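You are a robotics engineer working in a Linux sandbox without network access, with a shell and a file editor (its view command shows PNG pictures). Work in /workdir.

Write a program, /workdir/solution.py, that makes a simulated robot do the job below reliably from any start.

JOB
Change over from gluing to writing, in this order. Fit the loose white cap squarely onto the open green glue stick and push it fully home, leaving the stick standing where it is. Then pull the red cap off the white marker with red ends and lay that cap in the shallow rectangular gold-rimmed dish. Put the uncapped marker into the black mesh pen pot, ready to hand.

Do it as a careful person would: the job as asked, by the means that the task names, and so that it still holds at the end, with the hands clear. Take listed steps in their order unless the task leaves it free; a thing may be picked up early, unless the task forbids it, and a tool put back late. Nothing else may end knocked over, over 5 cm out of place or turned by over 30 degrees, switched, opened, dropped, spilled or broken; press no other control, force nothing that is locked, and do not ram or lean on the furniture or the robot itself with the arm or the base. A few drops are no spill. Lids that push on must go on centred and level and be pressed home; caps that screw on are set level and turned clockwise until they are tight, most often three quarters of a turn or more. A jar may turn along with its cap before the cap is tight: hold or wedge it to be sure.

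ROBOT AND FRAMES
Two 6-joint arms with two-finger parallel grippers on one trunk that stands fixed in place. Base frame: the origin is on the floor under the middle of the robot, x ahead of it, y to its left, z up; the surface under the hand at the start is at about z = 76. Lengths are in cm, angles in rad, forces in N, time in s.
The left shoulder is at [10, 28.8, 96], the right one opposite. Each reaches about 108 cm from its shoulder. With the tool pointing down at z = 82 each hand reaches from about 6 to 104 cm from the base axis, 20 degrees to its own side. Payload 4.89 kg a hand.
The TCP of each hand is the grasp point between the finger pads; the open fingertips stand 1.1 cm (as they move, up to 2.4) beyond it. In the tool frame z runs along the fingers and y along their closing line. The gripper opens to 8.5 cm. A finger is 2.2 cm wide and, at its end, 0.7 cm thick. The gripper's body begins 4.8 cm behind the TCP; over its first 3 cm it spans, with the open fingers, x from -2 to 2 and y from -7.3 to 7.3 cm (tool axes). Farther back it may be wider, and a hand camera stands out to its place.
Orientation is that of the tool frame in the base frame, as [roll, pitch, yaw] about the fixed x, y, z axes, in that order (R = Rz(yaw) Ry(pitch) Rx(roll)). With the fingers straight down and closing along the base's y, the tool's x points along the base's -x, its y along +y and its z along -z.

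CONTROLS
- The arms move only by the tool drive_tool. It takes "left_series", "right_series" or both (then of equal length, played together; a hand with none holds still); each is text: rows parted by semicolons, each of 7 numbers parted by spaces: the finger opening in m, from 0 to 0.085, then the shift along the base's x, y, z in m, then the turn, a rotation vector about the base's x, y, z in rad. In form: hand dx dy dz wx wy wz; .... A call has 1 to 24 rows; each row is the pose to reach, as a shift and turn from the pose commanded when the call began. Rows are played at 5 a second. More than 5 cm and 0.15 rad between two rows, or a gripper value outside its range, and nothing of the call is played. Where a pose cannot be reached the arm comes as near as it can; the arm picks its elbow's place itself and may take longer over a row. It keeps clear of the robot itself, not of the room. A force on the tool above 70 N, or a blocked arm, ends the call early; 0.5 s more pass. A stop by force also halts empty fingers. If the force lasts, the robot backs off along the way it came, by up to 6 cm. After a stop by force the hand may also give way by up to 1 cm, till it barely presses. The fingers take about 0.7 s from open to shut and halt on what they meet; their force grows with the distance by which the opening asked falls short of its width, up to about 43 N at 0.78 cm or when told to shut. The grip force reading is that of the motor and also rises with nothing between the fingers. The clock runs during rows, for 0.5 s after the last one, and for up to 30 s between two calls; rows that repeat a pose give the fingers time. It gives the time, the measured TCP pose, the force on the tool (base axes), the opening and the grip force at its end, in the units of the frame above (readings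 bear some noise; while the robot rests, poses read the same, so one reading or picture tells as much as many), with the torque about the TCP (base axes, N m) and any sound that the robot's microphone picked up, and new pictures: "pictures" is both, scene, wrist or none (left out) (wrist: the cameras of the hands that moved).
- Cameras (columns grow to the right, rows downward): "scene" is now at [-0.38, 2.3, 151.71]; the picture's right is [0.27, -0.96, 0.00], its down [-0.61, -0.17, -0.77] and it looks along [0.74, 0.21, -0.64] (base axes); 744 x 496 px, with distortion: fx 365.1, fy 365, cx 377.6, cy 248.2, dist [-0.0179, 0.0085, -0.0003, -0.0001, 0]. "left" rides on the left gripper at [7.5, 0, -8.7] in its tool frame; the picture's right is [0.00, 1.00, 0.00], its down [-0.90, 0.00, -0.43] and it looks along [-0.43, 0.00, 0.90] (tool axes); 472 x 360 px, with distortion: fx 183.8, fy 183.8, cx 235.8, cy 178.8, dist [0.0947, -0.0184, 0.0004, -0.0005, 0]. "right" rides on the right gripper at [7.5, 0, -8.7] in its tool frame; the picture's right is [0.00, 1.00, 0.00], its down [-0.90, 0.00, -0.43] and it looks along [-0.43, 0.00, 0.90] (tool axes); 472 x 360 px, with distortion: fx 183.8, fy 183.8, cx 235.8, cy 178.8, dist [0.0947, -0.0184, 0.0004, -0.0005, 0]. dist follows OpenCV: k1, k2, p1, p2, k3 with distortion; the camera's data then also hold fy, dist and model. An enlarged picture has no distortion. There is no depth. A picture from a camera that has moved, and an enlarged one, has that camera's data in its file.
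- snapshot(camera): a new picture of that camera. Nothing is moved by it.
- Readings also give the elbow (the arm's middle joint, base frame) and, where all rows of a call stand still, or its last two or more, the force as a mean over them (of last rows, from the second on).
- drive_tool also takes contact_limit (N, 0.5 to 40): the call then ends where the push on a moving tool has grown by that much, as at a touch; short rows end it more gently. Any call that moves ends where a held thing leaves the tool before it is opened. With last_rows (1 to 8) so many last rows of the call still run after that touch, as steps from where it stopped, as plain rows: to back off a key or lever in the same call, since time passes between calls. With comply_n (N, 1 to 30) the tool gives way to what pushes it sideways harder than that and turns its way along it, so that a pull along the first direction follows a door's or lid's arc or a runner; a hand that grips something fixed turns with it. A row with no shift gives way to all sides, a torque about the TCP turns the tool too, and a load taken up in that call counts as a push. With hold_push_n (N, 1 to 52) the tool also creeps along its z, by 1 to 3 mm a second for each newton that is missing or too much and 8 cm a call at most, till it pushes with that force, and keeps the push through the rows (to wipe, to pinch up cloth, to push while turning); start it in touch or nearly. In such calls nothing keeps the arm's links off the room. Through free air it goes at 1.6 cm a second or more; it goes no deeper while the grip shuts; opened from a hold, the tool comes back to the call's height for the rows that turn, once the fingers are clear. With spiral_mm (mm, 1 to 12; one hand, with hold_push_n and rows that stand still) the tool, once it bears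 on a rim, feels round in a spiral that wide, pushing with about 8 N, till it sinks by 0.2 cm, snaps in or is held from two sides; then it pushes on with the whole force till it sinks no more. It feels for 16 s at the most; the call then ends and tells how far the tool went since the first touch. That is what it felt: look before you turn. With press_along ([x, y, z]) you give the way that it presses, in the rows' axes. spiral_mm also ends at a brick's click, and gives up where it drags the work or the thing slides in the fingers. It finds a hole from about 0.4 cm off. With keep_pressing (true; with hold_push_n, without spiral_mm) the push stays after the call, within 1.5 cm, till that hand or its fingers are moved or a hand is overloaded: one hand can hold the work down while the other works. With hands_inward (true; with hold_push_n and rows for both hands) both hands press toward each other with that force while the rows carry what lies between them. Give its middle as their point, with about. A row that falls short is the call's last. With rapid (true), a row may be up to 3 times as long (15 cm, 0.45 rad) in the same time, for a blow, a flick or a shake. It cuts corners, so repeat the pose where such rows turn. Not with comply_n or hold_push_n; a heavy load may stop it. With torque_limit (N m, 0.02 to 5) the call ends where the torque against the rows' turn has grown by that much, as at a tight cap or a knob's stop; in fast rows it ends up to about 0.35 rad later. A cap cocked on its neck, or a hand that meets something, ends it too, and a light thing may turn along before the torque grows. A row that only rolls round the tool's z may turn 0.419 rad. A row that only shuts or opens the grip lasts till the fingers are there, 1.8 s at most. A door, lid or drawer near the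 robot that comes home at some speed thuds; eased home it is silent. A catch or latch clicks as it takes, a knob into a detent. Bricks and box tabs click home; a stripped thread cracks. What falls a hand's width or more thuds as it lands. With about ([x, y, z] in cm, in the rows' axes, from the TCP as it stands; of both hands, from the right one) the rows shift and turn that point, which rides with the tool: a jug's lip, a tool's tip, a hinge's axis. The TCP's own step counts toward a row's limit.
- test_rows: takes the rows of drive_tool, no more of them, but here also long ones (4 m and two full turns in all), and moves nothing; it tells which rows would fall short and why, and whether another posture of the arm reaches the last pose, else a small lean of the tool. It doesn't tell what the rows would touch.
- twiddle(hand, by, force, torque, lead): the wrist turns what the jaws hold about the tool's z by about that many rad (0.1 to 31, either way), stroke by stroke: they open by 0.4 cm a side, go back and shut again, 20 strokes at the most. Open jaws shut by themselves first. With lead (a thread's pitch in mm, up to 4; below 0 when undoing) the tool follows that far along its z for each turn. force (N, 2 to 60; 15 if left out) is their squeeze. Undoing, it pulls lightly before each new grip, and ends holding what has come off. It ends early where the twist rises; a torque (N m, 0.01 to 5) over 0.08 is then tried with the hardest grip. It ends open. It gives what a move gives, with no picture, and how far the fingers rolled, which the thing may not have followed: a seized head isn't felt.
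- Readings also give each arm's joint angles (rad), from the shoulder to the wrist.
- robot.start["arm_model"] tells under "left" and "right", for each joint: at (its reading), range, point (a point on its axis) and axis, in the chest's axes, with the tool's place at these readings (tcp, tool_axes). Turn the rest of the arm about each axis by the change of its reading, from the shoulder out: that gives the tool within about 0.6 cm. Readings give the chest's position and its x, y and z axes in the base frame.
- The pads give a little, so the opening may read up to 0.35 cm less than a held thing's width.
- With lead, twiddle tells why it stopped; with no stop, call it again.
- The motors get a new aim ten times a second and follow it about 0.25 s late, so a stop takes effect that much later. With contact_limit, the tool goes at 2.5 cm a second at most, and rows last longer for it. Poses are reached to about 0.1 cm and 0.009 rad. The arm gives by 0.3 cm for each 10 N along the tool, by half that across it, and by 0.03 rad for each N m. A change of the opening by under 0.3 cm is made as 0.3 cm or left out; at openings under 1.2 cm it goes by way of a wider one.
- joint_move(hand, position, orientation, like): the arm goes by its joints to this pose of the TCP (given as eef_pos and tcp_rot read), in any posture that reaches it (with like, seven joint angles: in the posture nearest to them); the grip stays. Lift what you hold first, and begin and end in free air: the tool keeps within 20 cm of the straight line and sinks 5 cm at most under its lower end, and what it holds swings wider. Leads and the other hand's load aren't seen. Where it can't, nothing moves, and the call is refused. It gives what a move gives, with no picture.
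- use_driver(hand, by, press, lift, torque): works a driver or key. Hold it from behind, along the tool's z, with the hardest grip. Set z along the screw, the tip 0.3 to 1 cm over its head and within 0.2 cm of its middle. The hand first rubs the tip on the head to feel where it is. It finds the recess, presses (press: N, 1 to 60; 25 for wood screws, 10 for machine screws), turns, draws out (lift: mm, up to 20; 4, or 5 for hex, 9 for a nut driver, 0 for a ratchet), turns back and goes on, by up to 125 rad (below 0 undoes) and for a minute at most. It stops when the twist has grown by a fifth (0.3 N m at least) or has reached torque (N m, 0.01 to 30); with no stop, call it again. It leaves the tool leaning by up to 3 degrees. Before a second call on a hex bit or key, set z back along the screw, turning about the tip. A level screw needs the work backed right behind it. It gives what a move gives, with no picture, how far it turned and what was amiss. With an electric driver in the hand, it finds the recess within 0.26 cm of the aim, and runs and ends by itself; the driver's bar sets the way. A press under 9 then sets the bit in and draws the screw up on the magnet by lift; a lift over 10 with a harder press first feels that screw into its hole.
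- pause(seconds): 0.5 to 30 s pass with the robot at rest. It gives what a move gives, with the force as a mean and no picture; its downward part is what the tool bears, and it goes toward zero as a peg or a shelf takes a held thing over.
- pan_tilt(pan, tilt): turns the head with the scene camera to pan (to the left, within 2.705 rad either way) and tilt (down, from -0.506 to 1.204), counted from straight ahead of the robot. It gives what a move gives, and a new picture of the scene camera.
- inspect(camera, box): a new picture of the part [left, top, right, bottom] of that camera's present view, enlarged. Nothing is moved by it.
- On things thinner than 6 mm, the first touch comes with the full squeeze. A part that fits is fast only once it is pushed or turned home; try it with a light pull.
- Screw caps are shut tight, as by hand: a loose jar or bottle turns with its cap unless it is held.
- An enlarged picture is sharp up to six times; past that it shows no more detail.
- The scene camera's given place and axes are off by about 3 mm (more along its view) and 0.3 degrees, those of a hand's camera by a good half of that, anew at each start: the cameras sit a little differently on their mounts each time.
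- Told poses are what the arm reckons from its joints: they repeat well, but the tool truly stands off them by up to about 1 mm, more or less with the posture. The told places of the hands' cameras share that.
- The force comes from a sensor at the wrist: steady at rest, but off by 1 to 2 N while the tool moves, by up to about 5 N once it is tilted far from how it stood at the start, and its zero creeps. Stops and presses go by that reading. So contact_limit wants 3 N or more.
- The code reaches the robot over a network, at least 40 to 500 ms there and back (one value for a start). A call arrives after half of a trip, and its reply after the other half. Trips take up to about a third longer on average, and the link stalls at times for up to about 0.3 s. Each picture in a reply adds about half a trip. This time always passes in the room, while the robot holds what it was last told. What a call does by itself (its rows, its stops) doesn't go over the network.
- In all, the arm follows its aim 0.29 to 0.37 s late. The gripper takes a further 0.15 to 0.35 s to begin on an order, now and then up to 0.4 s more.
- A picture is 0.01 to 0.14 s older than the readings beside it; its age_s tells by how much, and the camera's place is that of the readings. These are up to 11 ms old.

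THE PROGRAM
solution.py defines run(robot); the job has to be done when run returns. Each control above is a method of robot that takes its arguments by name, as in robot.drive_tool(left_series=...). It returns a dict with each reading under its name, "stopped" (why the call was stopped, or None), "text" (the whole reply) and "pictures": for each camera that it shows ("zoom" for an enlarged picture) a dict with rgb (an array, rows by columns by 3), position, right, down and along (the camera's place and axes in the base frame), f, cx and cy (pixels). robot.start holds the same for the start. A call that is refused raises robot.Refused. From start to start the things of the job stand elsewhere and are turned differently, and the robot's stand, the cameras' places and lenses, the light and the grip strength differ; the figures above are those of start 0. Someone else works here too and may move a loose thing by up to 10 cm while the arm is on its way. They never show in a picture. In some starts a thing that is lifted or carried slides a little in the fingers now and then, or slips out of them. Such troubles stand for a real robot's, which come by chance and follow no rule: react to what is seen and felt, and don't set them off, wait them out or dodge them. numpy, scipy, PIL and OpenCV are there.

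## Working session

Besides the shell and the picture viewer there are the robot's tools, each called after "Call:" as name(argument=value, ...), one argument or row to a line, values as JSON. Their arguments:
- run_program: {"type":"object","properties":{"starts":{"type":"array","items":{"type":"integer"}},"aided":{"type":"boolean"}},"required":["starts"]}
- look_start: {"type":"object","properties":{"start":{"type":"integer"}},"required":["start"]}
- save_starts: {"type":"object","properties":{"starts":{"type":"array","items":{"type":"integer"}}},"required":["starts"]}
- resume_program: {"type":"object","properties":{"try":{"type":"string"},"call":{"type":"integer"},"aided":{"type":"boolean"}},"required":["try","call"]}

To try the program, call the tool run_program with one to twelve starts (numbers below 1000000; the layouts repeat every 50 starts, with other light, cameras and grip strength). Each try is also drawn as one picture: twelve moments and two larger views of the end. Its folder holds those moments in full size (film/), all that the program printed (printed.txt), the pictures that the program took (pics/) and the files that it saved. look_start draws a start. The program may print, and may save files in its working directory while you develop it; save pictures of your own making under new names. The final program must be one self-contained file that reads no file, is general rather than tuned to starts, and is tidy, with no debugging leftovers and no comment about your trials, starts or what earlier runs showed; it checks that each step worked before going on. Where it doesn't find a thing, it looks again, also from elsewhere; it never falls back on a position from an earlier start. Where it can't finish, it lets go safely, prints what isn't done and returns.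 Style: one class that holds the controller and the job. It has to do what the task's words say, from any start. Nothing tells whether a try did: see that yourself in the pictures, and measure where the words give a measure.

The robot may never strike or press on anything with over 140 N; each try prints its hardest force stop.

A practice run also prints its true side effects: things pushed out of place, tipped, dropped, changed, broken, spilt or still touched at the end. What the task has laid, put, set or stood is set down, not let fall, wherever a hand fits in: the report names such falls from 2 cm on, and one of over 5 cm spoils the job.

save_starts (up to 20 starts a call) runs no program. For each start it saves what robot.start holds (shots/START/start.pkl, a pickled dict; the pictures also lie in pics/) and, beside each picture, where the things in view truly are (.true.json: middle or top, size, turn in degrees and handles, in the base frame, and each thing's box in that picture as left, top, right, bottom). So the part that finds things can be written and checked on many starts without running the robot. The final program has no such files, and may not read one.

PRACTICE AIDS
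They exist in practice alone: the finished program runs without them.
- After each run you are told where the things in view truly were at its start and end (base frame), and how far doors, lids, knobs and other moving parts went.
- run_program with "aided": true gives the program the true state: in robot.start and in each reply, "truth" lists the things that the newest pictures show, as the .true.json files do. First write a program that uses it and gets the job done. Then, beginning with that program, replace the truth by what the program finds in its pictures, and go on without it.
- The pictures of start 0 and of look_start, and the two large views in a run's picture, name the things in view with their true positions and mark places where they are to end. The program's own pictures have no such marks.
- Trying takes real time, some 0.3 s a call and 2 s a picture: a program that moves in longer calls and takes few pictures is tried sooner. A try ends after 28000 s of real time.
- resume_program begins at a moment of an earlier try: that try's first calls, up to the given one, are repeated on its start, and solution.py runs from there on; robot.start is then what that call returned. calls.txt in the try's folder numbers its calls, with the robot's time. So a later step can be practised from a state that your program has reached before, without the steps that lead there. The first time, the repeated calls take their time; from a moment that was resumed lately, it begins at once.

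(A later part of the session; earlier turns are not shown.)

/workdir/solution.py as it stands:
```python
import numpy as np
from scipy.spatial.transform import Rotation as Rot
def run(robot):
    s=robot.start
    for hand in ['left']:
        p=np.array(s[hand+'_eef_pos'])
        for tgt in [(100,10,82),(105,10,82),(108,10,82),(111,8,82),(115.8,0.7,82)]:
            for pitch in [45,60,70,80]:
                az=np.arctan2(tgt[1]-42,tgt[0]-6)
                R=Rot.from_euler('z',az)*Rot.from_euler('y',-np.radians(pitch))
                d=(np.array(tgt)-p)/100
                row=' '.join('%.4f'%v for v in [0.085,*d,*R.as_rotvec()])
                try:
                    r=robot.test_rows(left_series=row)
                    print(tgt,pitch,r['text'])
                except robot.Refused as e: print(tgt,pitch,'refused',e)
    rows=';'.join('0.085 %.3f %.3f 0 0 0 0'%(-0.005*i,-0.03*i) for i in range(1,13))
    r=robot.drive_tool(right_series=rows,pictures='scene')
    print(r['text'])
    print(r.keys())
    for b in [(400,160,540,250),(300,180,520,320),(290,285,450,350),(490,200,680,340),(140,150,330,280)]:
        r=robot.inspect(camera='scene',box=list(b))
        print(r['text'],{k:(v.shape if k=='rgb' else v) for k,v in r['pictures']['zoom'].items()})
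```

```bash
cd /workdir; ls runs/003_start0 runs/003_start0/pics; head -c 7000 runs/003_start0/printed.txt; cat runs/003_start0/calls.txt | tail -8
```

```text
runs/003_start0:
calls.txt
film
film.png
pics
printed.txt
solution.py

runs/003_start0/pics:
000_left.json
000_left.png
000_right.json
000_right.png
000_scene.json
000_scene.png
021_scene.json
021_scene.png
022_zoom.json
022_zoom.png
023_zoom.json
023_zoom.png
024_zoom.json
024_zoom.png
025_zoom.json
025_zoom.png
026_zoom.json
026_zoom.png
(100, 10, 82) 45 every row is in reach
(100, 10, 82) 60 every row is in reach
(100, 10, 82) 70 every row is in reach
(100, 10, 82) 80 every row is in reach
(105, 10, 82) 45 every row is in reach
(105, 10, 82) 60 every row is in reach
(105, 10, 82) 70 every row is in reach
(105, 10, 82) 80 every row is in reach
(108, 10, 82) 45 every row is in reach
(108, 10, 82) 60 every row is in reach
(108, 10, 82) 70 every row is in reach
(108, 10, 82) 80 left hand would fall short: row 1 (row 1: joint 3 at its end (1 is at the shoulder); short by 0.8 cm and 0.017 rad; no clear posture reaches the last pose from here)
(111, 8, 82) 45 left hand would fall short: row 1 (row 1: joint 3 at its end (1 is at the shoulder); short by 4.5 cm and 0.052 rad; no clear posture reaches the last pose from here)
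(111, 8, 82) 60 left hand would fall short: row 1 (row 1: joint 3 at its end (1 is at the shoulder); short by 2.6 cm and 0.035 rad; no clear posture reaches the last pose from here)
(111, 8, 82) 70 left hand would fall short: row 1 (row 1: joint 3 at its end (1 is at the shoulder); short by 2.8 cm and 0.052 rad; no clear posture reaches the last pose from here)
(111, 8, 82) 80 left hand would fall short: row 1 (row 1: joint 3 at its end (1 is at the shoulder); short by 3.8 cm and 0.07 rad; no clear posture reaches the last pose from here)
(115.8, 0.7, 82) 45 left hand would fall short: row 1 (row 1: joint 3 at its end (1 is at the shoulder); short by 13.6 cm and 0.14 rad; no clear posture reaches the last pose from here)
(115.8, 0.7, 82) 60 left hand would fall short: row 1 (row 1: joint 3 at its end (1 is at the shoulder); short by 10.6 cm and 0.14 rad; no clear posture reaches the last pose from here)
(115.8, 0.7, 82) 70 left hand would fall short: row 1 (row 1: joint 3 at its end (1 is at the shoulder); short by 10.0 cm and 0.157 rad; no clear posture reaches the last pose from here)
(115.8, 0.7, 82) 80 left hand would fall short: row 1 (row 1: joint 3 at its end (1 is at the shoulder); short by 10.3 cm and 0.192 rad; no clear posture reaches the last pose from here)
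time_s: 7.9
left_eef_pos: [54.8, 42.61, 115.73]
left_tcp_rot: [-3.142, 0.002, 3.14]
left_wrist_force: [0.3, 0.2, -0.5]
left_ft_torque: [-0.03, 0.05, 0.0]
left_width: 8.53
left_grasp_force: 0.1
left_joint angles: [-0.29, -0.052, 0.0, 1.587, 1.534, 1.571, -0.291]
left_elbow: [3.98, 40.68, 138.41]
right_eef_pos: [41.35, -39.0, 116.91]
right_tcp_rot: [3.14, 0.002, 3.14]
right_wrist_force: [-0.3, -0.2, 0.1]
right_ft_torque: [0.04, -0.03, 0.0]
right_width: 8.53
right_grasp_force: 0.0
right_joint angles: [-0.304, -0.384, 0.0, 1.81, 1.426, 1.569, -0.302]
right_elbow: [-9.01, -36.6, 135.38]
right joints allow a turn about the tool's z of: [3.316, -2.618]
chest position: [0.01, 0.03, 95.98]
chest axes: [[1.0, -0.0001, 0.0001], [0.0001, 1.0, -0.0001], [-0.0001, 0.0001, 1.0]]
head pan, tilt: [0.274, 0.689]
dict_keys(['stopped', 'text', 'time_s', 'left_eef_pos', 'left_tcp_rot', 'left_wrist_force', 'left_ft_torque', 'left_width', 'left_grasp_force', 'left_joint angles', 'left_elbow', 'right_eef_pos', 'right_tcp_rot', 'right_wrist_force', 'right_ft_torque', 'right_width', 'right_grasp_force', 'right_joint angles', 'right_elbow', "right joints allow a turn about the tool's z of", 'chest position', 'chest axes', 'head pan, tilt', 'truth', 'pictures'])
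5.29 times; it has an f, cx and cy of its own {'position': array([ -0.38,   2.31, 151.71]), 'right': array([ 0.27  , -0.9629,  0.    ]), 'down': array([-0.6119, -0.1716, -0.7721]), 'along': array([ 0.7434,  0.2085, -0.6355]), 'f': 1931.5, 'cx': -118.7, 'cy': 479.3, 'age_s': 0.038, 'rgb': (500, 744, 3)}
3.37 times; it has an f, cx and cy of its own {'position': array([ -0.38,   2.3 , 151.71]), 'right': array([ 0.27  , -0.9629,  0.    ]), 'down': array([-0.6119, -0.1716, -0.7721]), 'along': array([ 0.7434,  0.2085, -0.6355]), 'f': 1231.6, 'cx': 262.0, 'cy': 243.9, 'age_s': 0.052, 'rgb': (500, 744, 3)}
4.64 times; it has an f, cx and cy of its own {'position': array([ -0.38,   2.3 , 151.71]), 'right': array([ 0.27  , -0.9629,  0.    ]), 'down': array([-0.6119, -0.1716, -0.7721]), 'along': array([ 0.7434,  0.2085, -0.6355]), 'f': 1694.3, 'cx': 407.3, 'cy': -72.3, 'age_s': 0.035, 'rgb': (500, 744, 3)}
3.54 times; it has an f, cx and cy of its own {'position': array([ -0.38,   2.3 , 151.71]), 'right': array([ 0.27  , -0.9629,  0.    ]), 'down': array([-0.6119, -0.1716, -0.7721]), 'along': array([ 0.7434,  0.2085, -0.6355]), 'f': 1292.7, 'cx': -367.7, 'cy': 171.9, 'age_s': 0.042, 'rgb': (500, 744, 3)}
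3.82 times; it has an f, cx and cy of its own {'position': array([ -0.38,   2.3 , 151.71]), 'right': array([ 0.27  , -0.9629,  0.    ]), 'down': array([-0.6119, -0.1716, -0.7721]), 'along': array([ 0.7434,  0.2085, -0.6355]), 'f': 1396.5, 'cx': 920.4, 'cy': 377.8, 'age_s': 0.022, 'rgb': (500, 744, 3)}
19 4.5 s test_rows
20 4.7 s test_rows
21 7.9 s drive_tool
22 8.2 s inspect
23 8.6 s inspect
24 9.0 s inspect
25 9.3 s inspect
26 9.7 s inspect
```

View /workdir/runs/003_start0/pics/022_zoom.png

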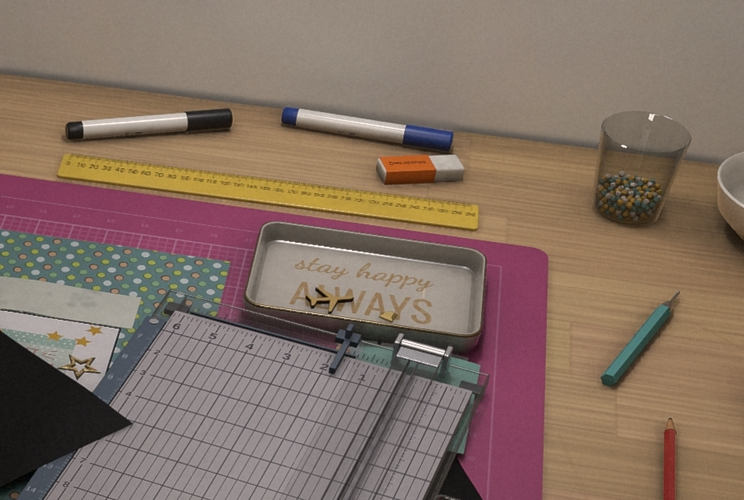

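View /workdir/runs/003_start0/pics/023_zoom.png

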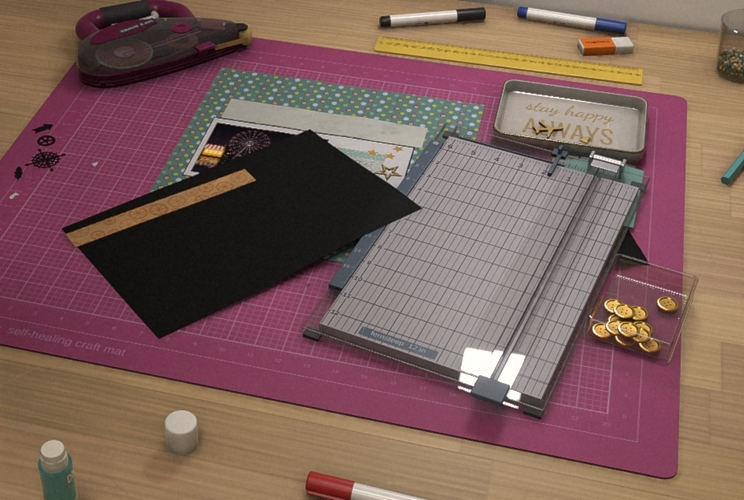

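View /workdir/runs/003_start0/pics/024_zoom.png

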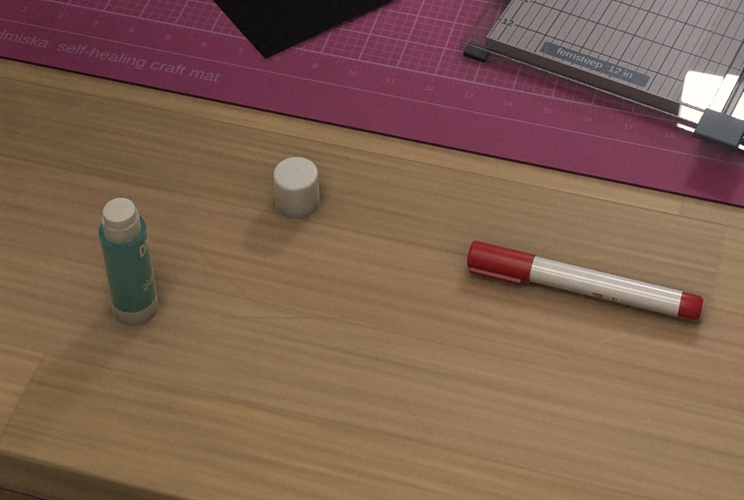

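View /workdir/runs/003_start0/film.png

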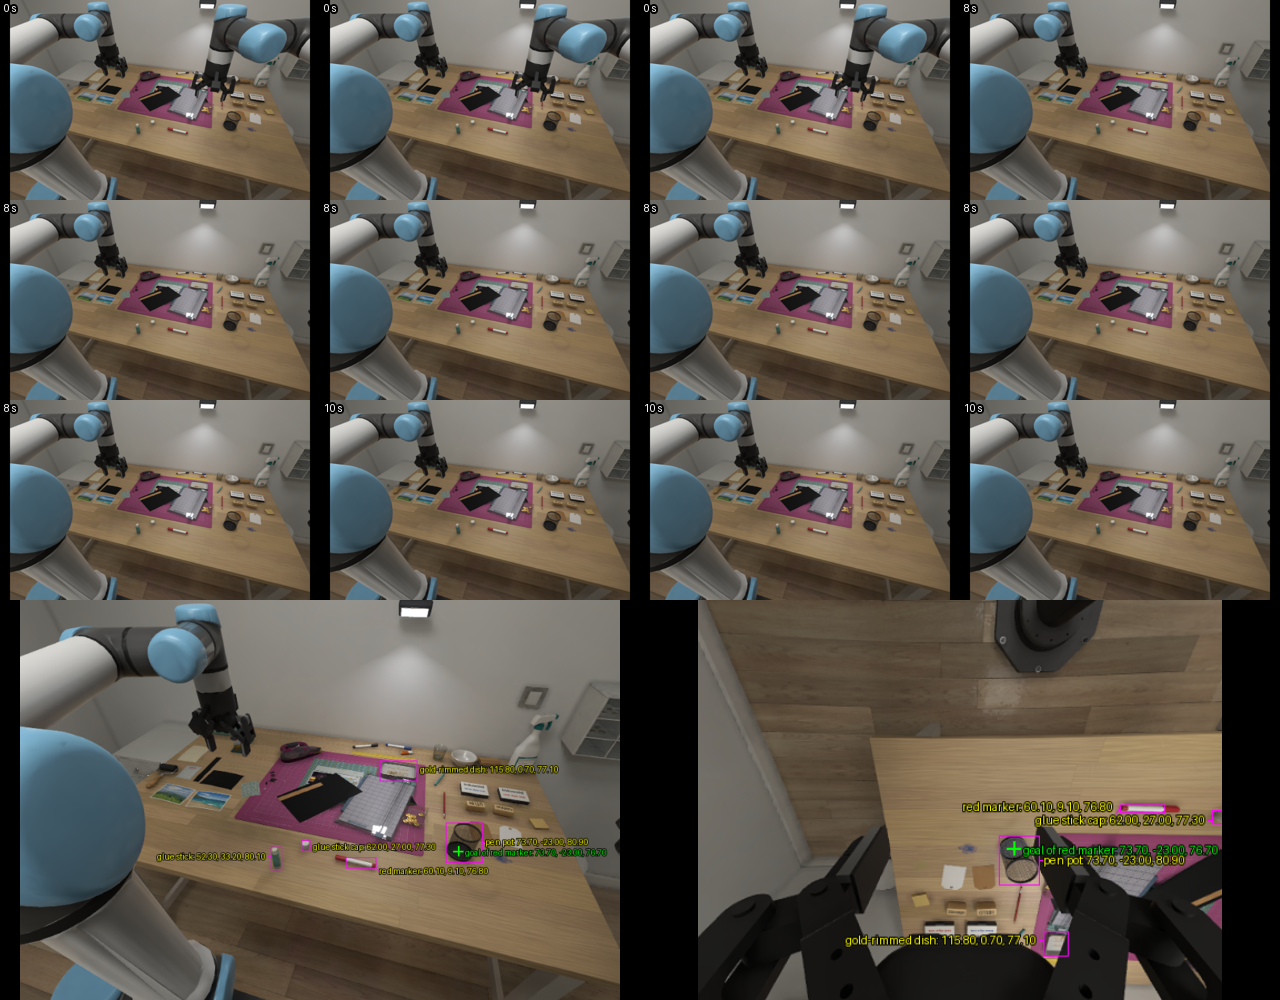

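```bash
cd /workdir; cat > lib0.py <<'E'
import numpy as np, cv2
from scipy.spatial.transform import Rotation as Rot
np.set_printoptions(precision=2,suppress=True,linewidth=160)
X,Y,Z=np.eye(3)
J=[0,1,3,4,5,6]
def unit(v):
    v=np.asarray(v,float); return v/np.linalg.norm(v)
def rot(v): return Rot.from_rotvec(v).as_matrix()
def rv(R): return Rot.from_matrix(R).as_rotvec()
def frame(z,x):
    z=unit(z); x=unit(np.asarray(x,float)-z*np.dot(x,z)); return np.column_stack([x,np.cross(z,x),z])
def hdir(a): return np.array([np.cos(a),np.sin(a),0.])
class Ctl:
    def __init__(s,robot):
        s.robot=robot; s.last=robot.start; s.grip={h:min(8.5,robot.start[h+'_width']) for h in('left','right')}
        s.model=robot.start.get('arm_model') or MODEL
    def pose(s,h): return np.array(s.last[h+'_eef_pos']),Rot.from_euler('xyz',s.last[h+'_tcp_rot']).as_matrix()
    def q(s,h): return np.array(s.last[h+'_joint angles'])[J]
    def fk(s,h,q):
        m=s.model[h]; R=np.eye(3); t=np.array([0,0,96.]); pts=[];axs=[]
        for j,a in zip(J,q):
            p=np.array(m['point'][j]); ax=unit(m['axis'][j])
            pts.append(R@p+t); axs.append(R@ax)
            Q=rot(ax*(a-m['at'][j])); t=t+R@(p-Q@p); R=R@Q
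        T=Rot.from_matrix(np.array(m['tool_axes']).T).as_matrix()
        return R@m['tcp']+t,R@T,np.array(pts),np.array(axs)
    def ik(s,h,p,R,q0=None,n=60):
        q=np.array(s.q(h) if q0 is None else q0,float); lim=np.array(s.model[h]['range'])[J]
        for i in range(n):
            pp,RR,pts,axs=s.fk(h,q)
            e=np.r_[p-pp,30*rv(R@RR.T)]
            if np.linalg.norm(e)<0.01: break
            Jm=np.vstack([np.cross(axs,pp-pts).T,30*axs.T])
            d=np.linalg.solve(Jm.T@Jm+0.5*np.eye(6),Jm.T@e)
            q=np.clip(q+d*min(1,0.3/np.abs(d).max()),lim[:,0],lim[:,1])
        return q,np.linalg.norm(e)
    def call(s,name,**k):
        r=getattr(s.robot,name)(**k)
        if 'left_eef_pos' in r: s.last=r
        if r.get('stopped'): print('  stopped:',r['stopped'])
        return r
    def play(s,paths,pictures='none',**k):
        n=max(len(v) for v in paths.values()); i=0
        while i<n:
            base={h:s.pose(h) for h in paths}; rows={h:[] for h in paths}; m=0
            while m<24 and i+m<n:
                new={}
                for h,v in paths.items():
                    p,R=v[min(i+m,len(v)-1)]
                    new[h]=[s.grip[h]/100,*((p-base[h][0])/100),*rv(R@base[h][1].T)]
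                if m and max(np.linalg.norm(r[4:]) for r in new.values())>2.9: break
                for h in new: rows[h].append(' '.join('%.5f'%x for x in new[h]))
                m+=1
            i+=m
            r=s.call('drive_tool',**{h+'_series':';'.join(v) for h,v in rows.items()},pictures=pictures if i>=n else 'none',**k)
            if r.get('stopped'): break
        return r
    @staticmethod
    def sample(f,step,turn):
        u=np.linspace(0,1,41); P=[f(x) for x in u]
        c=np.r_[0,np.cumsum([max(np.linalg.norm(a[0]-b[0])/step,np.linalg.norm(rv(b[1]@a[1].T))/turn,1e-6) for a,b in zip(P,P[1:])])]
        n=int(np.ceil(c[-1]))+2
        w=np.minimum(1,np.minimum(np.arange(1,n+1),np.arange(n,0,-1))/2.5); w=np.cumsum(w)/w.sum()
        return [f(x) for x in np.interp(w*c[-1],c,u)]
    def line(s,h,p=None,R=None,step=4.0,turn=0.125,frm=None):
        p0,R0=frm or s.pose(h); p=p0 if p is None else np.array(p,float); w=np.zeros(3) if R is None else rv(R@R0.T)
        return s.sample(lambda u:(p0+u*(p-p0),rot(u*w)@R0),step,turn)
    def arc(s,h,q,step=4.0,turn=0.125):
        q0=s.q(h); q=np.array(q)
        return s.sample(lambda u:s.fk(h,q0+u*(q-q0))[:2],step,turn)
    def move(s,h,p=None,R=None,step=4.0,turn=0.125,**k):
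        return s.play({h:s.line(h,p,R,step,turn)},**k)
    def swing(s,h,p,R,seed=None,**k):
        q,e=s.ik(h,np.array(p,float),R,seed); print('  swing',h,q,'err %.2f'%e)
        return s.play({h:s.arc(h,q)+[(np.array(p,float),R)]},**k)
    def fingers(s,h,w,**k):
        s.grip[h]=w; return s.play({h:[s.pose(h)]},**k)
    def show(s,tag,h):
        p,R=s.pose(h); print(tag,h,'p',p,'z',R[:,2],'q',s.q(h),'F',s.last[h+'_wrist_force'],'w',s.last[h+'_width'],s.last[h+'_grasp_force'],'fkerr',s.fk(h,s.q(h))[0]-p,'t',s.last['time_s'])
    def project(s,pic,P):
        d=np.atleast_2d(P)-pic['position']; z=d@pic['along']
        return np.c_[d@pic['right']/z*pic['f']+pic['cx'],d@pic['down']/z*pic['f']+pic['cy']]
    def zoom(s,cam,P,half):
        pic=s.call('snapshot',camera=cam)['pictures'][cam]
        u,v=s.project(pic,P)[0]; H,W=pic['rgb'].shape[:2]
        a=half*pic['f']/((np.array(P)-pic['position'])@pic['along']); b=a*H/W
        u=np.clip(u,a,W-a); v=np.clip(v,b,H-b)
        return s.call('inspect',camera=cam,box=[int(u-a),int(v-b),int(u+a),int(v+b)])
    def truth(s,r=None):
        r=r or s.call('snapshot',camera='scene')
        T={t['name']:t for t in r['truth']}
        print('   truth',{n:(t['centre'],t['yaw'],t['tilt']) for n,t in T.items()})
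        return T
E
python3 - <<'E'
import pickle
d=pickle.load(open('/workdir/shots/0/start.pkl','rb'))
open('/workdir/lib0.py','a').write('MODEL='+repr(d['arm_model'])+'\n')
E
cat > e1.py <<'E'
def run(robot):
    c=Ctl(robot)
    DOWN=frame(-Z,-X)
    # look at the right side
    c.swing('right',[88,-20,100],frame([.3,0,-1],-X),pictures='both'); c.show('a','right')
    c.zoom('right',[95,-14,76],14)
    c.swing('left',[80,60,105],frame([.2,0,-1],-X),pictures='wrist'); c.show('a','left')
    c.swing('right',[60,-45,110],DOWN,pictures='scene'); c.show('a','right')
    c.zoom('scene',[95,-14,76],14)
    c.zoom('scene',[100,-35,76],25)
E
cat lib0.py e1.py > solution.py
```

```text
(no output)
```

Call:
run_program(
  starts=[0],
  aided=true,
)

```text
start 0: the program ran to its end; ended at 13 s after 9 calls; force stops 0; side effects: none; picture: runs/004_start0/film.png
truly, at the start (base frame, cm): glue stick middle [52.3, 33.2, 80.1], turned -137.0 degrees; red marker middle [60.1, 9.1, 76.8], turned 0.0 degrees; gold-rimmed dish middle [115.8, 0.7, 77.1], turned -90.0 degrees; pen pot middle [73.7, -23.0, 80.9], turned 25.0 degrees; glue stick cap middle [62.0, 27.0, 77.3], turned -90.0 degrees
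truly, at the end (base frame, cm): glue stick middle [52.3, 33.2, 80.1], turned -137.0 degrees; red marker middle [60.1, 9.1, 76.8], turned 0.0 degrees; gold-rimmed dish middle [115.8, 0.7, 77.1], turned -90.0 degrees; pen pot middle [73.7, -23.0, 80.9], turned 25.0 degrees; fern card middle [86.8, 59.9, 76.3], its own corners [[80.5, 60.7, 76.0], [84.3, 54.1, 76.3], [93.1, 59.2, 76.2], [89.4, 65.8, 76.0]], 100% lying open; black feather die-cut middle [92.2, 55.0, 76.3], turned -70.0 degrees; beach snapshot middle [75.5, 73.0, 76.2], its own corners [[69.9, 80.2, 76.0], [71.0, 65.1, 76.0], [81.1, 65.8, 76.0], [80.1, 80.9, 76.1]], 100% lying open; black compass die-cut middle [95.2, 53.3, 76.3], turned -93.0 degrees; black photo mat middle [90.0, 75.5, 76.2], its own corners [[84.8, 83.7, 76.0], [84.2, 67.7, 76.0], [95.2, 67.3, 76.0], [95.8, 83.3, 76.0]], 100% lying open; black wheel die-cut middle [98.5, 54.6, 76.3], turned -90.0 degrees; black arrow die-cut middle [100.6, 55.9, 76.3], turned -40.0 degrees; orange wheel-print strip middle [90.6, 38.6, 76.5], its own corners [[82.5, 44.6, 76.4], [97.3, 30.8, 76.5], [98.8, 32.5, 76.5], [84.0, 46.3, 76.4]], 100% lying open; hills snapshot middle [75.5, 90.0, 76.2], its own corners [[70.8, 97.8, 76.0], [70.0, 82.7, 76.0], [80.2, 82.1, 76.0], [81.0, 97.3, 76.0]], 100% lying open; narrow black mat middle [96.0, 86.5, 76.1], its own corners [[85.5, 87.6, 76.0], [85.6, 84.7, 76.0], [106.6, 85.4, 76.0], [106.5, 88.3, 76.0]], 100% lying open; big sheet of black cardstock middle [90.2, 30.2, 76.6], its own corners [[84.8, 47.1, 76.4], [72.6, 32.7, 76.3], [95.6, 13.4, 77.7], [107.8, 27.7, 76.5]], 100% lying open; white chipboard tag middle [86.0, -41.0, 76.1], turned -99.0 degrees
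  swing right [0.11 0.75 1.   2.04 1.6  0.11] err 0.01
a right p [ 88.02 -20.06  99.97] z [ 0.28  0.   -0.96] q [0.11 0.75 1.   2.03 1.6  0.11] F [-0.3, -0.1, 0.0] w 8.53 0.1 fkerr [-0.    0.06 -0.07] t 3.9
  swing left [-0.44  0.53  1.18  1.89  1.49 -0.44] err 0.00
a left p [ 79.94  60.06 104.96] z [ 0.2   0.   -0.98] q [-0.44  0.53  1.19  1.9   1.49 -0.44] F [0.2, -0.2, -1.1] w 8.53 0.1 fkerr [-0.02 -0.06  0.02] t 8.2
  swing right [-0.31  0.08  1.6   1.68  1.57 -0.31] err 0.00
a right p [ 59.98 -45.   110.04] z [ 0. -0. -1.] q [-0.3   0.08  1.59  1.68  1.57 -0.31] F [-0.3, 0.0, 0.2] w 8.53 0.0 fkerr [0.03 0.02 0.05] t 11.9
```

```bash
cd /workdir; cat > mont.py <<'E'
import sys,cv2,numpy as np
# mont.py out cols width files...
out,cols,w=sys.argv[1],int(sys.argv[2]),int(sys.argv[3]); ims=[]
for f in sys.argv[4:]:
    im=cv2.imread(f); h=int(w*0.72); s=min(w/im.shape[1],h/im.shape[0]); im=cv2.resize(im,None,fx=s,fy=s,interpolation=cv2.INTER_AREA if s<1 else cv2.INTER_CUBIC)
    t=np.zeros((h,w,3),np.uint8); t[:im.shape[0],:im.shape[1]]=im[:h,:w]
    p=f.split('/'); lab=(p[1] if len(p)>2 else '')+' '+p[-1][:-4]
    cv2.putText(t,lab,(3,12),0,0.4,(0,255,255),1); ims.append(t)
while len(ims)%cols: ims.append(ims[0]*0)
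cv2.imwrite(out,np.vstack([np.hstack(ims[i:i+cols]) for i in range(0,len(ims),cols)]))
E
ls runs/004_start0/pics/*.png; python3 mont.py v/m.png 2 640 runs/004_start0/pics/00{1_right,3_zoom,7_zoom,9_zoom}.png
```

```text
runs/004_start0/pics/000_left.png
runs/004_start0/pics/000_right.png
runs/004_start0/pics/000_scene.png
runs/004_start0/pics/001_right.png
runs/004_start0/pics/001_scene.png
runs/004_start0/pics/002_right.png
runs/004_start0/pics/003_zoom.png
runs/004_start0/pics/004_left.png
runs/004_start0/pics/005_scene.png
runs/004_start0/pics/006_scene.png
runs/004_start0/pics/007_zoom.png
runs/004_start0/pics/008_scene.png
runs/004_start0/pics/009_zoom.png
```

View /workdir/v/m.png

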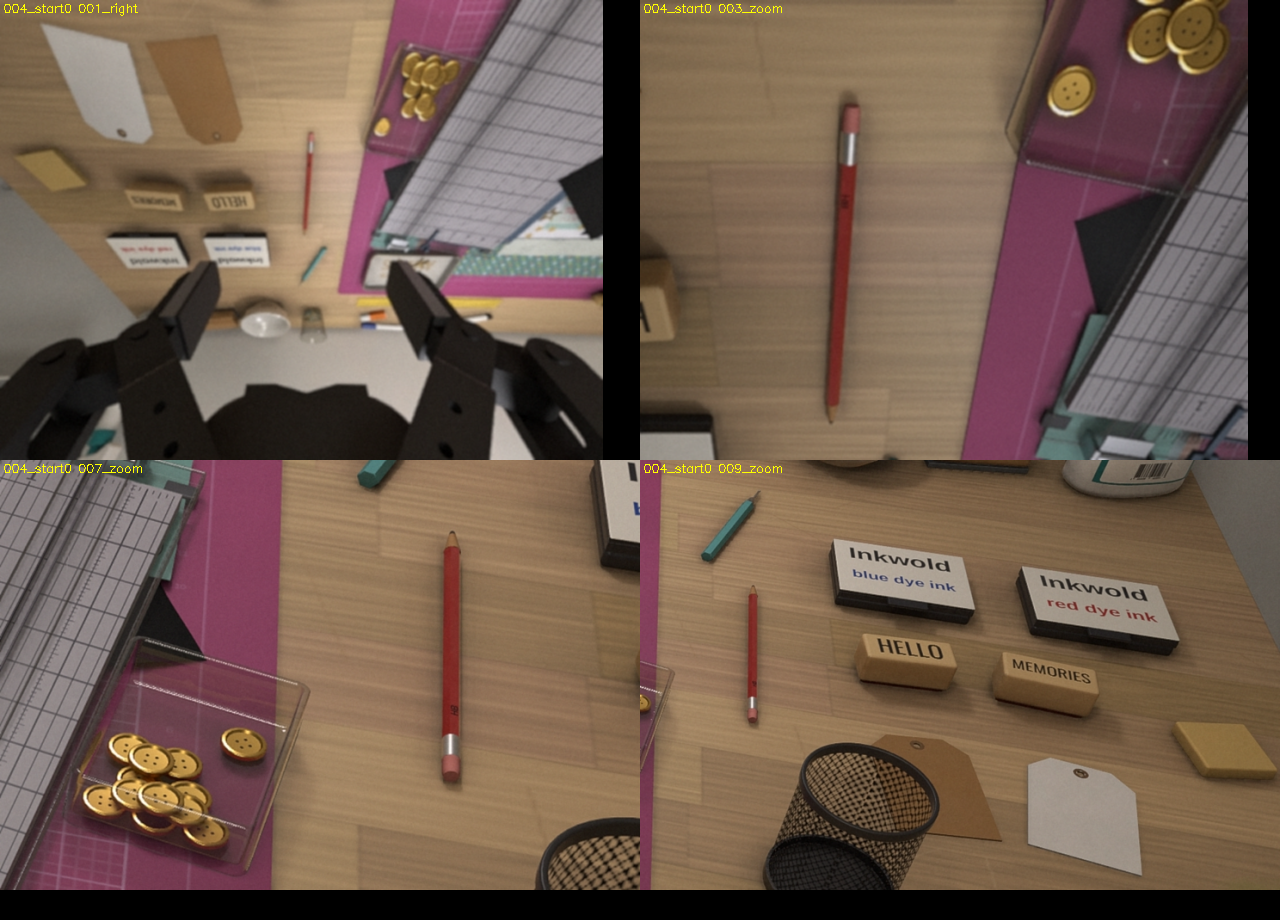

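```bash
cd /workdir; cat > e2.py <<'E'
def run(robot):
    c=Ctl(robot)
    T=c.truth(robot.start)
    m=np.array(T['red marker']['centre']); a=Y
    cap=m+5.3*a+[0.0,0,0]
    RA=frame(-Z,a)
    c.grip['left']=4.5
    c.swing('left',[cap[0],cap[1]+0.3,90],RA); 
    c.move('left',[cap[0],cap[1]+0.3,78.55],step=2,pictures='wrist'); c.show('down','left')
    c.fingers('left',0); c.show('grip','left')
    c.move('left',[cap[0],cap[1]+0.3,90],step=2); c.truth(c.last)
    a=hdir(np.radians(55))
    P=np.array([72,8,102.])
    c.move('left',P,frame(-Z,a),pictures='both'); c.show('present','left')
    T=c.truth(c.last)
    tail=P-1.7*Z-(13.25-1.85+0.3)*a
    print('tail',tail, np.array(T['red marker']['centre'])-6.1*a)
    RB=rot(a*-0.12)@frame(a,Z)
    c.grip['right']=3.5
    for sg in (1,-1):
        for q6 in (2.9,-2.9):
            print(sg,q6,c.ik('right',tail-6*a,rot(a*sg*0.12)@frame(a,Z),[0.1,0.2,1.8,3.3,1.,q6]))
E
cat lib0.py e2.py > solution.py
```

```text
(no output)
```

Call:
run_program(
  starts=[0],
  aided=true,
)

```text
start 0: the program crashed; ended at 11 s after 4 calls; force stops 0; side effects: red marker/cap is still touched; picture: runs/005_start0/film.png
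truly, at the start (base frame, cm): glue stick middle [52.3, 33.2, 80.1], turned -137.0 degrees; red marker middle [60.1, 9.1, 76.8], turned 0.0 degrees; gold-rimmed dish middle [115.8, 0.7, 77.1], turned -90.0 degrees; pen pot middle [73.7, -23.0, 80.9], turned 25.0 degrees; glue stick cap middle [62.0, 27.0, 77.3], turned -90.0 degrees
truly, at the end (base frame, cm): glue stick middle [52.3, 33.2, 80.1], turned -137.0 degrees; red marker middle [60.2, 9.1, 88.2], turned 1.0 degrees; gold-rimmed dish middle [115.8, 0.7, 77.1], turned -90.0 degrees; pen pot middle [73.7, -23.0, 80.9], turned 25.0 degrees; red marker cap middle [60.1, 14.4, 88.2], turned 1.0 degrees; glue stick cap middle [62.0, 27.0, 77.3], turned -90.0 degrees; gold button middle [83.6, -7.0, 77.4], turned 97.0 degrees; trimmer rail middle [89.3, 0.8, 77.8], turned to -0.0 degrees (shut 0.0, open 100.0); paper trimmer middle [91.8, 6.3, 77.4], turned -102.0 degrees; gold button middle [86.2, -6.5, 77.1], turned 80.0 degrees; big sheet of black cardstock middle [90.2, 30.2, 76.6], its own corners [[84.8, 47.1, 76.4], [72.6, 32.7, 76.3], [95.6, 13.4, 77.7], [107.8, 27.7, 76.5]], 100% lying open; clear charm box middle [86.5, -7.9, 77.6], turned -102.0 degrees; swing-out ruler middle [95.0, 16.4, 77.2], turned to 0.0 degrees (shut 0.0, open 90.0); gold button middle [88.6, -10.2, 76.8], turned 29.0 degrees; pink craft mat middle [97.0, 23.1, 76.1], turned -90.0 degrees; orange wheel-print strip middle [90.6, 38.6, 76.5], its own corners [[82.5, 44.6, 76.4], [97.3, 30.8, 76.5], [98.8, 32.5, 76.5], [84.0, 46.3, 76.4]], 100% lying open
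truly, parts that move: trimmer rail turns from 0 (shut) to 100 (open) degrees: -0 at the start, -0 to -0 on the way, -0 at the end; swing-out ruler turns from 0 (shut) to 90 (open) degrees: 0 at the start, 0 to 0 on the way, 0 at the end
   truth {'glue stick': ([52.3, 33.2, 80.1], -137.0, 0), 'red marker': ([60.1, 9.1, 76.8], 0.0, 89), 'gold-rimmed dish': ([115.8, 0.7, 77.1], -90.0, 0), 'pen pot': ([73.7, -23.0, 80.9], 25.0, 0), 'glue stick cap': ([62.0, 27.0, 77.3], -90.0, 0)}
  swing left [ 0.24  0.39  1.75  2.14  1.57 -1.33] err 0.00
down left p [60.01 14.69 78.56] z [-0. -0. -1.] q [ 0.24  0.56  1.84  2.41  1.57 -1.32] F [0.7, -0.1, 0.1] w 4.52 0.1 fkerr [0.04 0.01 0.03] t 6.4
grip left p [60.02 14.7  78.58] z [-0. -0. -1.] q [ 0.24  0.56  1.84  2.41  1.57 -1.32] F [1.0, 0.2, -0.2] w 1.83 43.1 fkerr [0.03 0.   0.01] t 8.7
Traceback (most recent call last):
  File "solution.py", line 105, in run
    c.move('left',[cap[0],cap[1]+0.3,90],step=2); c.truth(c.last)
                                                  ~~~~~~~^^^^^^^^
  File "solution.py", line 92, in truth
    print('   truth',{n:(t['centre'],t['yaw'],t['tilt']) for n,t in T.items()})
                                     ~^^^^^^^
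KeyError: 'yaw'
```

```bash
cd /workdir; python3 - <<'E'
s=open('lib0.py').read()
s=s.replace("""print('   truth',{n:(t['centre'],t['yaw'],t['tilt']) for n,t in T.items()})""","""print('   truth',{n:(t['centre'],t.get('yaw'),t.get('tilt')) for n,t in T.items() if any(k in n for k in keys)})""").replace("def truth(s,r=None):","def truth(s,r=None,keys=('marker',)):")
open('lib0.py','w').write(s)
E
cat > off.py <<'E'
import pickle
exec(open('lib0.py').read())
class Rb: start=pickle.load(open('shots/0/start.pkl','rb'))
c=Ctl(Rb)
E
cat > t1.py <<'E'
exec(open('off.py').read())
a=hdir(np.radians(55)); P=np.array([72,8,102.]); tail=P-1.7*Z-11.7*a
for sg in (1,-1):
  for q6 in (2.9,-2.9):
    print(sg,q6,c.ik('right',tail-6*a,rot(a*sg*0.12)@frame(a,Z),[0.1,0.2,1.8,3.3,1.,q6]))
print(c.ik('right',tail-6*a,frame(a,np.cross(a,Z)),[0.1,0.2,1.8,3.3,1.,1.5]))
print(c.ik('right',tail-6*a,frame(a,np.cross(a,Z)),[0.1,0.2,1.8,3.3,1.,-1.5]))
for q in ([0,0,0,0,np.pi/2,0],[0,np.pi/2,0,np.pi,np.pi/2,0]):
    p,R,pts,ax=c.fk('right',q); print(p,pts,R)
E
python3 t1.py
```

```text
1 2.9 (array([0.05, 0.75, 2.03, 4.36, 0.66, 3.05]), np.float64(6.213070789904747))
1 -2.9 (array([ 0.05,  0.75,  2.03,  4.36,  0.66, -3.02]), np.float64(0.005026842063111532))
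-1 2.9 (array([0.05, 0.75, 2.03, 4.36, 0.66, 3.02]), np.float64(0.004004882954766953))
-1 -2.9 (array([ 0.05,  0.75,  2.03,  4.36,  0.66, -3.05]), np.float64(6.211519154253673))
(array([0.05, 0.75, 2.03, 4.35, 0.66, 3.05]), np.float64(49.72255066486625))
(array([ 0.05,  0.75,  2.03,  4.36,  0.66, -1.57]), np.float64(0.004760469108622712))
[ 16.   -28.6  153.49] [[  6.   -42.    96.  ]
 [  6.   -28.2   96.  ]
 [  6.   -41.3  138.5 ]
 [  6.01 -41.29 177.7 ]
 [  6.01 -28.6  177.7 ]
 [ 16.01 -28.6  167.7 ]] [[-1.  0. -0.]
 [ 0.  1.  0.]
 [ 0.  0. -1.]]
[111.92 -28.6  106.  ] [[  6.   -42.    96.  ]
 [  6.   -28.2   96.  ]
 [ 48.5  -41.3   96.  ]
 [ 87.71 -41.3   96.  ]
 [ 87.71 -28.61  96.  ]
 [ 97.71 -28.61 106.  ]] [[-0.  0.  1.]
 [ 0.  1. -0.]
 [-1.  0. -0.]]
```

```bash
cd /workdir; cat > e2.py <<'E'
def run(robot):
    c=Ctl(robot)
    T=c.truth(robot.start)
    m=np.array(T['red marker']['centre']); a=Y
    cap=m+5.3*a+[0.0,0,0]
    RA=frame(-Z,a)
    c.grip['left']=4.5
    c.swing('left',[cap[0],cap[1]+0.3,90],RA); 
    c.move('left',[cap[0],cap[1]+0.3,78.55],step=2); c.show('down','left')
    c.fingers('left',0); c.show('grip','left')
    c.move('left',[cap[0],cap[1]+0.3,90],step=2); c.truth(c.last)
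    c.move('right',[50,-35,115])
    a=hdir(np.radians(55))
    P=np.array([74,8,106.])
    c.move('left',P,frame(-Z,a),pictures='both'); c.show('present','left')
    T=c.truth(c.last)
    m=np.array(T['red marker']['centre']); cp=np.array(T['red marker cap']['centre']); print('axis',unit(cp-m),a)
    tail=m-6.1*a
    RB=rot(a*-0.12)@frame(a,Z)
    c.grip['right']=3.5
    c.swing('right',tail-8*a,RB,[0.1,0.2,1.8,3.3,1.,2.9],pictures='both'); c.show('pre','right')
    c.move('right',tail-0.9*a,step=1.5); c.show('at','right')
    c.fingers('right',0,pictures='both'); c.show('grip','right');c.show('grip','left'); c.truth(c.last)
    c.zoom('scene',m,12)
    p0=c.pose('left')[0]
    for i in range(1,15):
        d=0.15*i if i<9 else 1.2+0.5*(i-8)
        c.play({'left':[(p0+d*a,frame(-Z,a))]*2})
        T={t['name']:t for t in c.last['truth']}
        print('pull %.2f'%d,'F %.1f %.1f'%(np.dot(c.last['left_wrist_force'],a),np.dot(c.last['right_wrist_force'],a)),'gap %.2f'%((np.array(T['red marker cap']['centre'])-T['red marker']['centre'])@a-5.3),'tail %.2f'%((np.array(T['red marker']['centre'])-6.1*a-c.pose('right')[0])@a),[l for l in c.last['text'].split('\n') if 'sound' in l or 'hear' in l])
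    c.zoom('scene',m+5*a,8)
    c.zoom('left',m+5*a,5)
    c.zoom('right',m+5*a,5)
E
cat lib0.py e2.py > solution.py
```

```text
(no output)
```

Call:
run_program(
  starts=[0],
  aided=true,
)

```text
start 0: the program ran to its end; ended at 48 s after 32 calls; force stops 0; side effects: red marker is still touched; red marker/cap is still touched; picture: runs/006_start0/film.png
truly, at the start (base frame, cm): glue stick middle [52.3, 33.2, 80.1], turned -137.0 degrees; red marker middle [60.1, 9.1, 76.8], turned 0.0 degrees; gold-rimmed dish middle [115.8, 0.7, 77.1], turned -90.0 degrees; pen pot middle [73.7, -23.0, 80.9], turned 25.0 degrees; glue stick cap middle [62.0, 27.0, 77.3], turned -90.0 degrees
truly, at the end (base frame, cm): glue stick middle [52.3, 33.2, 80.1], turned -137.0 degrees; red marker middle [70.7, 3.4, 104.1], turned -33.0 degrees; gold-rimmed dish middle [115.8, 0.7, 77.1], turned -90.0 degrees; pen pot middle [73.7, -23.0, 80.9], turned 25.0 degrees; red marker cap middle [76.1, 11.1, 104.1], turned -34.0 degrees; gold button middle [83.6, -7.0, 77.4], turned 97.0 degrees; gold button middle [83.5, -4.9, 76.8], turned -90.0 degrees; gold button middle [83.9, -6.0, 77.1], turned 46.0 degrees; gold button middle [83.5, -8.0, 77.1], turned 63.0 degrees; gold button middle [82.8, -8.9, 76.8], turned -56.0 degrees; trimmer rail middle [89.3, 0.8, 77.8], turned to -0.0 degrees (shut 0.0, open 100.0); paper trimmer middle [91.8, 6.3, 77.4], turned -102.0 degrees; gold button middle [85.0, -6.1, 76.8], turned -39.0 degrees; gold button middle [84.6, -8.1, 76.8], turned -22.0 degrees; gold button middle [86.2, -6.5, 77.1], turned 80.0 degrees; clear charm box middle [86.5, -7.9, 77.6], turned -102.0 degrees
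truly, parts that move: trimmer rail turns from 0 (shut) to 100 (open) degrees: -0 at the start, -0 to -0 on the way, -0 at the end; swing-out ruler turns from 0 (shut) to 90 (open) degrees: 0 at the start, 0 to 0 on the way, 0 at the end
   truth {'red marker': ([60.1, 9.1, 76.8], 0.0, 89)}
  swing left [ 0.24  0.39  1.75  2.14  1.57 -1.33] err 0.00
down left p [60.1  14.72 78.6 ] z [-0. -0. -1.] q [ 0.24  0.56  1.84  2.41  1.57 -1.33] F [0.6, -0.1, -0.2] w 4.52 0.1 fkerr [ 0.01 -0.03  0.04] t 6.4
grip left p [60.1  14.73 78.61] z [-0. -0. -1.] q [ 0.24  0.56  1.84  2.41  1.57 -1.33] F [0.7, 0.0, -0.3] w 1.83 42.5 fkerr [ 0.01 -0.04  0.03] t 8.1
   truth {'red marker': ([60.2, 9.0, 88.1], 2.0, 89), 'red marker cap': ([60.0, 14.3, 88.1], 2.0, 89)}
present left p [ 73.97   8.   106.01] z [ 0.  0. -1.] q [ 0.29  0.65  0.92  1.56  1.58 -1.9 ] F [-0.2, -0.6, -0.3] w 1.83 42.7 fkerr [ 0.05  0.01 -0.01] t 16.2
   truth {'red marker': ([70.8, 3.3, 104.1], -33.0, 89), 'red marker cap': ([73.8, 7.7, 104.2], -33.0, 89)}
axis [0.56 0.83 0.02] [0.57 0.82 0.  ]
  swing right [0.01 0.66 2.03 4.27 0.62 3.02] err 0.00
pre right p [ 62.72  -8.21 104.11] z [ 0.57  0.82 -0.  ] q [0.01 0.66 2.03 4.27 0.62 3.03] F [1.3, -0.8, -1.7] w 3.57 0.1 fkerr [-0.01  0.01  0.03] t 23.7
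at right p [ 66.84  -2.47 104.12] z [0.57 0.82 0.  ] q [0.13 0.74 1.85 4.16 0.73 3.03] F [1.4, -1.2, -1.7] w 3.57 0.1 fkerr [ 0.02 -0.02 -0.02] t 26.2
grip right p [ 66.86  -2.47 104.1 ] z [0.57 0.82 0.  ] q [0.13 0.74 1.85 4.16 0.73 3.03] F [1.3, -0.9, -1.9] w 1.39 42.6 fkerr [ 0.05 -0.02  0.07] t 27.9
grip left p [ 73.98   8.01 105.98] z [ 0.  0. -1.] q [ 0.29  0.65  0.92  1.56  1.58 -1.9 ] F [0.0, -0.4, -0.7] w 1.83 42.2 fkerr [ 0.02  0.01 -0.03] t 27.9
   truth {'red marker': ([70.8, 3.3, 104.1], -33.0, 89), 'red marker cap': ([73.8, 7.7, 104.1], -33.0, 89)}
pull 0.15 F -2.6 2.2 gap 0.02 tail 0.89 []
pull 0.30 F -5.9 5.5 gap -0.06 tail 0.93 []
pull 0.45 F 0.0 0.0 gap 0.61 tail 0.90 ['heard: pop']
pull 0.60 F -0.4 0.1 gap 0.61 tail 0.90 []
pull 0.75 F -0.7 0.2 gap 0.75 tail 0.88 []
pull 0.90 F -0.5 0.0 gap 0.97 tail 0.88 []
pull 1.05 F -0.4 0.4 gap 1.02 tail 0.89 []
pull 1.20 F -0.6 0.3 gap 1.16 tail 0.97 []
pull 1.70 F -0.1 -0.1 gap 1.58 tail 0.97 []
pull 2.20 F -0.4 -0.0 gap 2.11 tail 0.98 []
pull 2.70 F -0.2 0.0 gap 2.55 tail 0.99 []
pull 3.20 F -0.2 -0.0 gap 3.11 tail 0.98 []
pull 3.70 F 0.1 -0.1 gap 3.69 tail 0.98 []
pull 4.20 F -0.1 -0.3 gap 4.10 tail 0.92 []
```

```bash
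cd /workdir; ls runs/006_start0/pics/*.png | xargs -n1 basename | tr '\n' ' '; cat runs/006_start0/calls.txt | tr '\n' ';'; python3 mont.py v/m.png 2 640 runs/006_start0/pics/*_zoom.png
```

```text
000_left.png 000_right.png 000_scene.png 008_left.png 008_scene.png 011_right.png 011_scene.png 013_right.png 013_scene.png 014_scene.png 015_zoom.png 033_scene.png 034_zoom.png 035_left.png 036_zoom.png 037_right.png 038_zoom.png 1 3.9 s drive_tool;2 6.4 s drive_tool;3 8.1 s drive_tool;4 10.4 s drive_tool;5 13.6 s drive_tool;6 16.2 s drive_tool;7 22.1 s drive_tool;8 23.7 s drive_tool;9 26.2 s drive_tool;10 27.9 s drive_tool;11 28.4 s snapshot;12 28.7 s inspect;13 30.1 s drive_tool;14 31.3 s drive_tool;15 32.5 s drive_tool;16 33.7 s drive_tool;17 34.9 s drive_tool;18 36.2 s drive_tool;19 37.5 s drive_tool;20 38.7 s drive_tool;21 39.9 s drive_tool;22 41.1 s drive_tool;23 42.4 s drive_tool;24 43.5 s drive_tool;25 44.8 s drive_tool;26 46.0 s drive_tool;27 46.2 s snapshot;28 46.6 s inspect;29 46.9 s snapshot;30 47.3 s inspect;31 47.6 s snapshot;32 48.0 s inspect;
```

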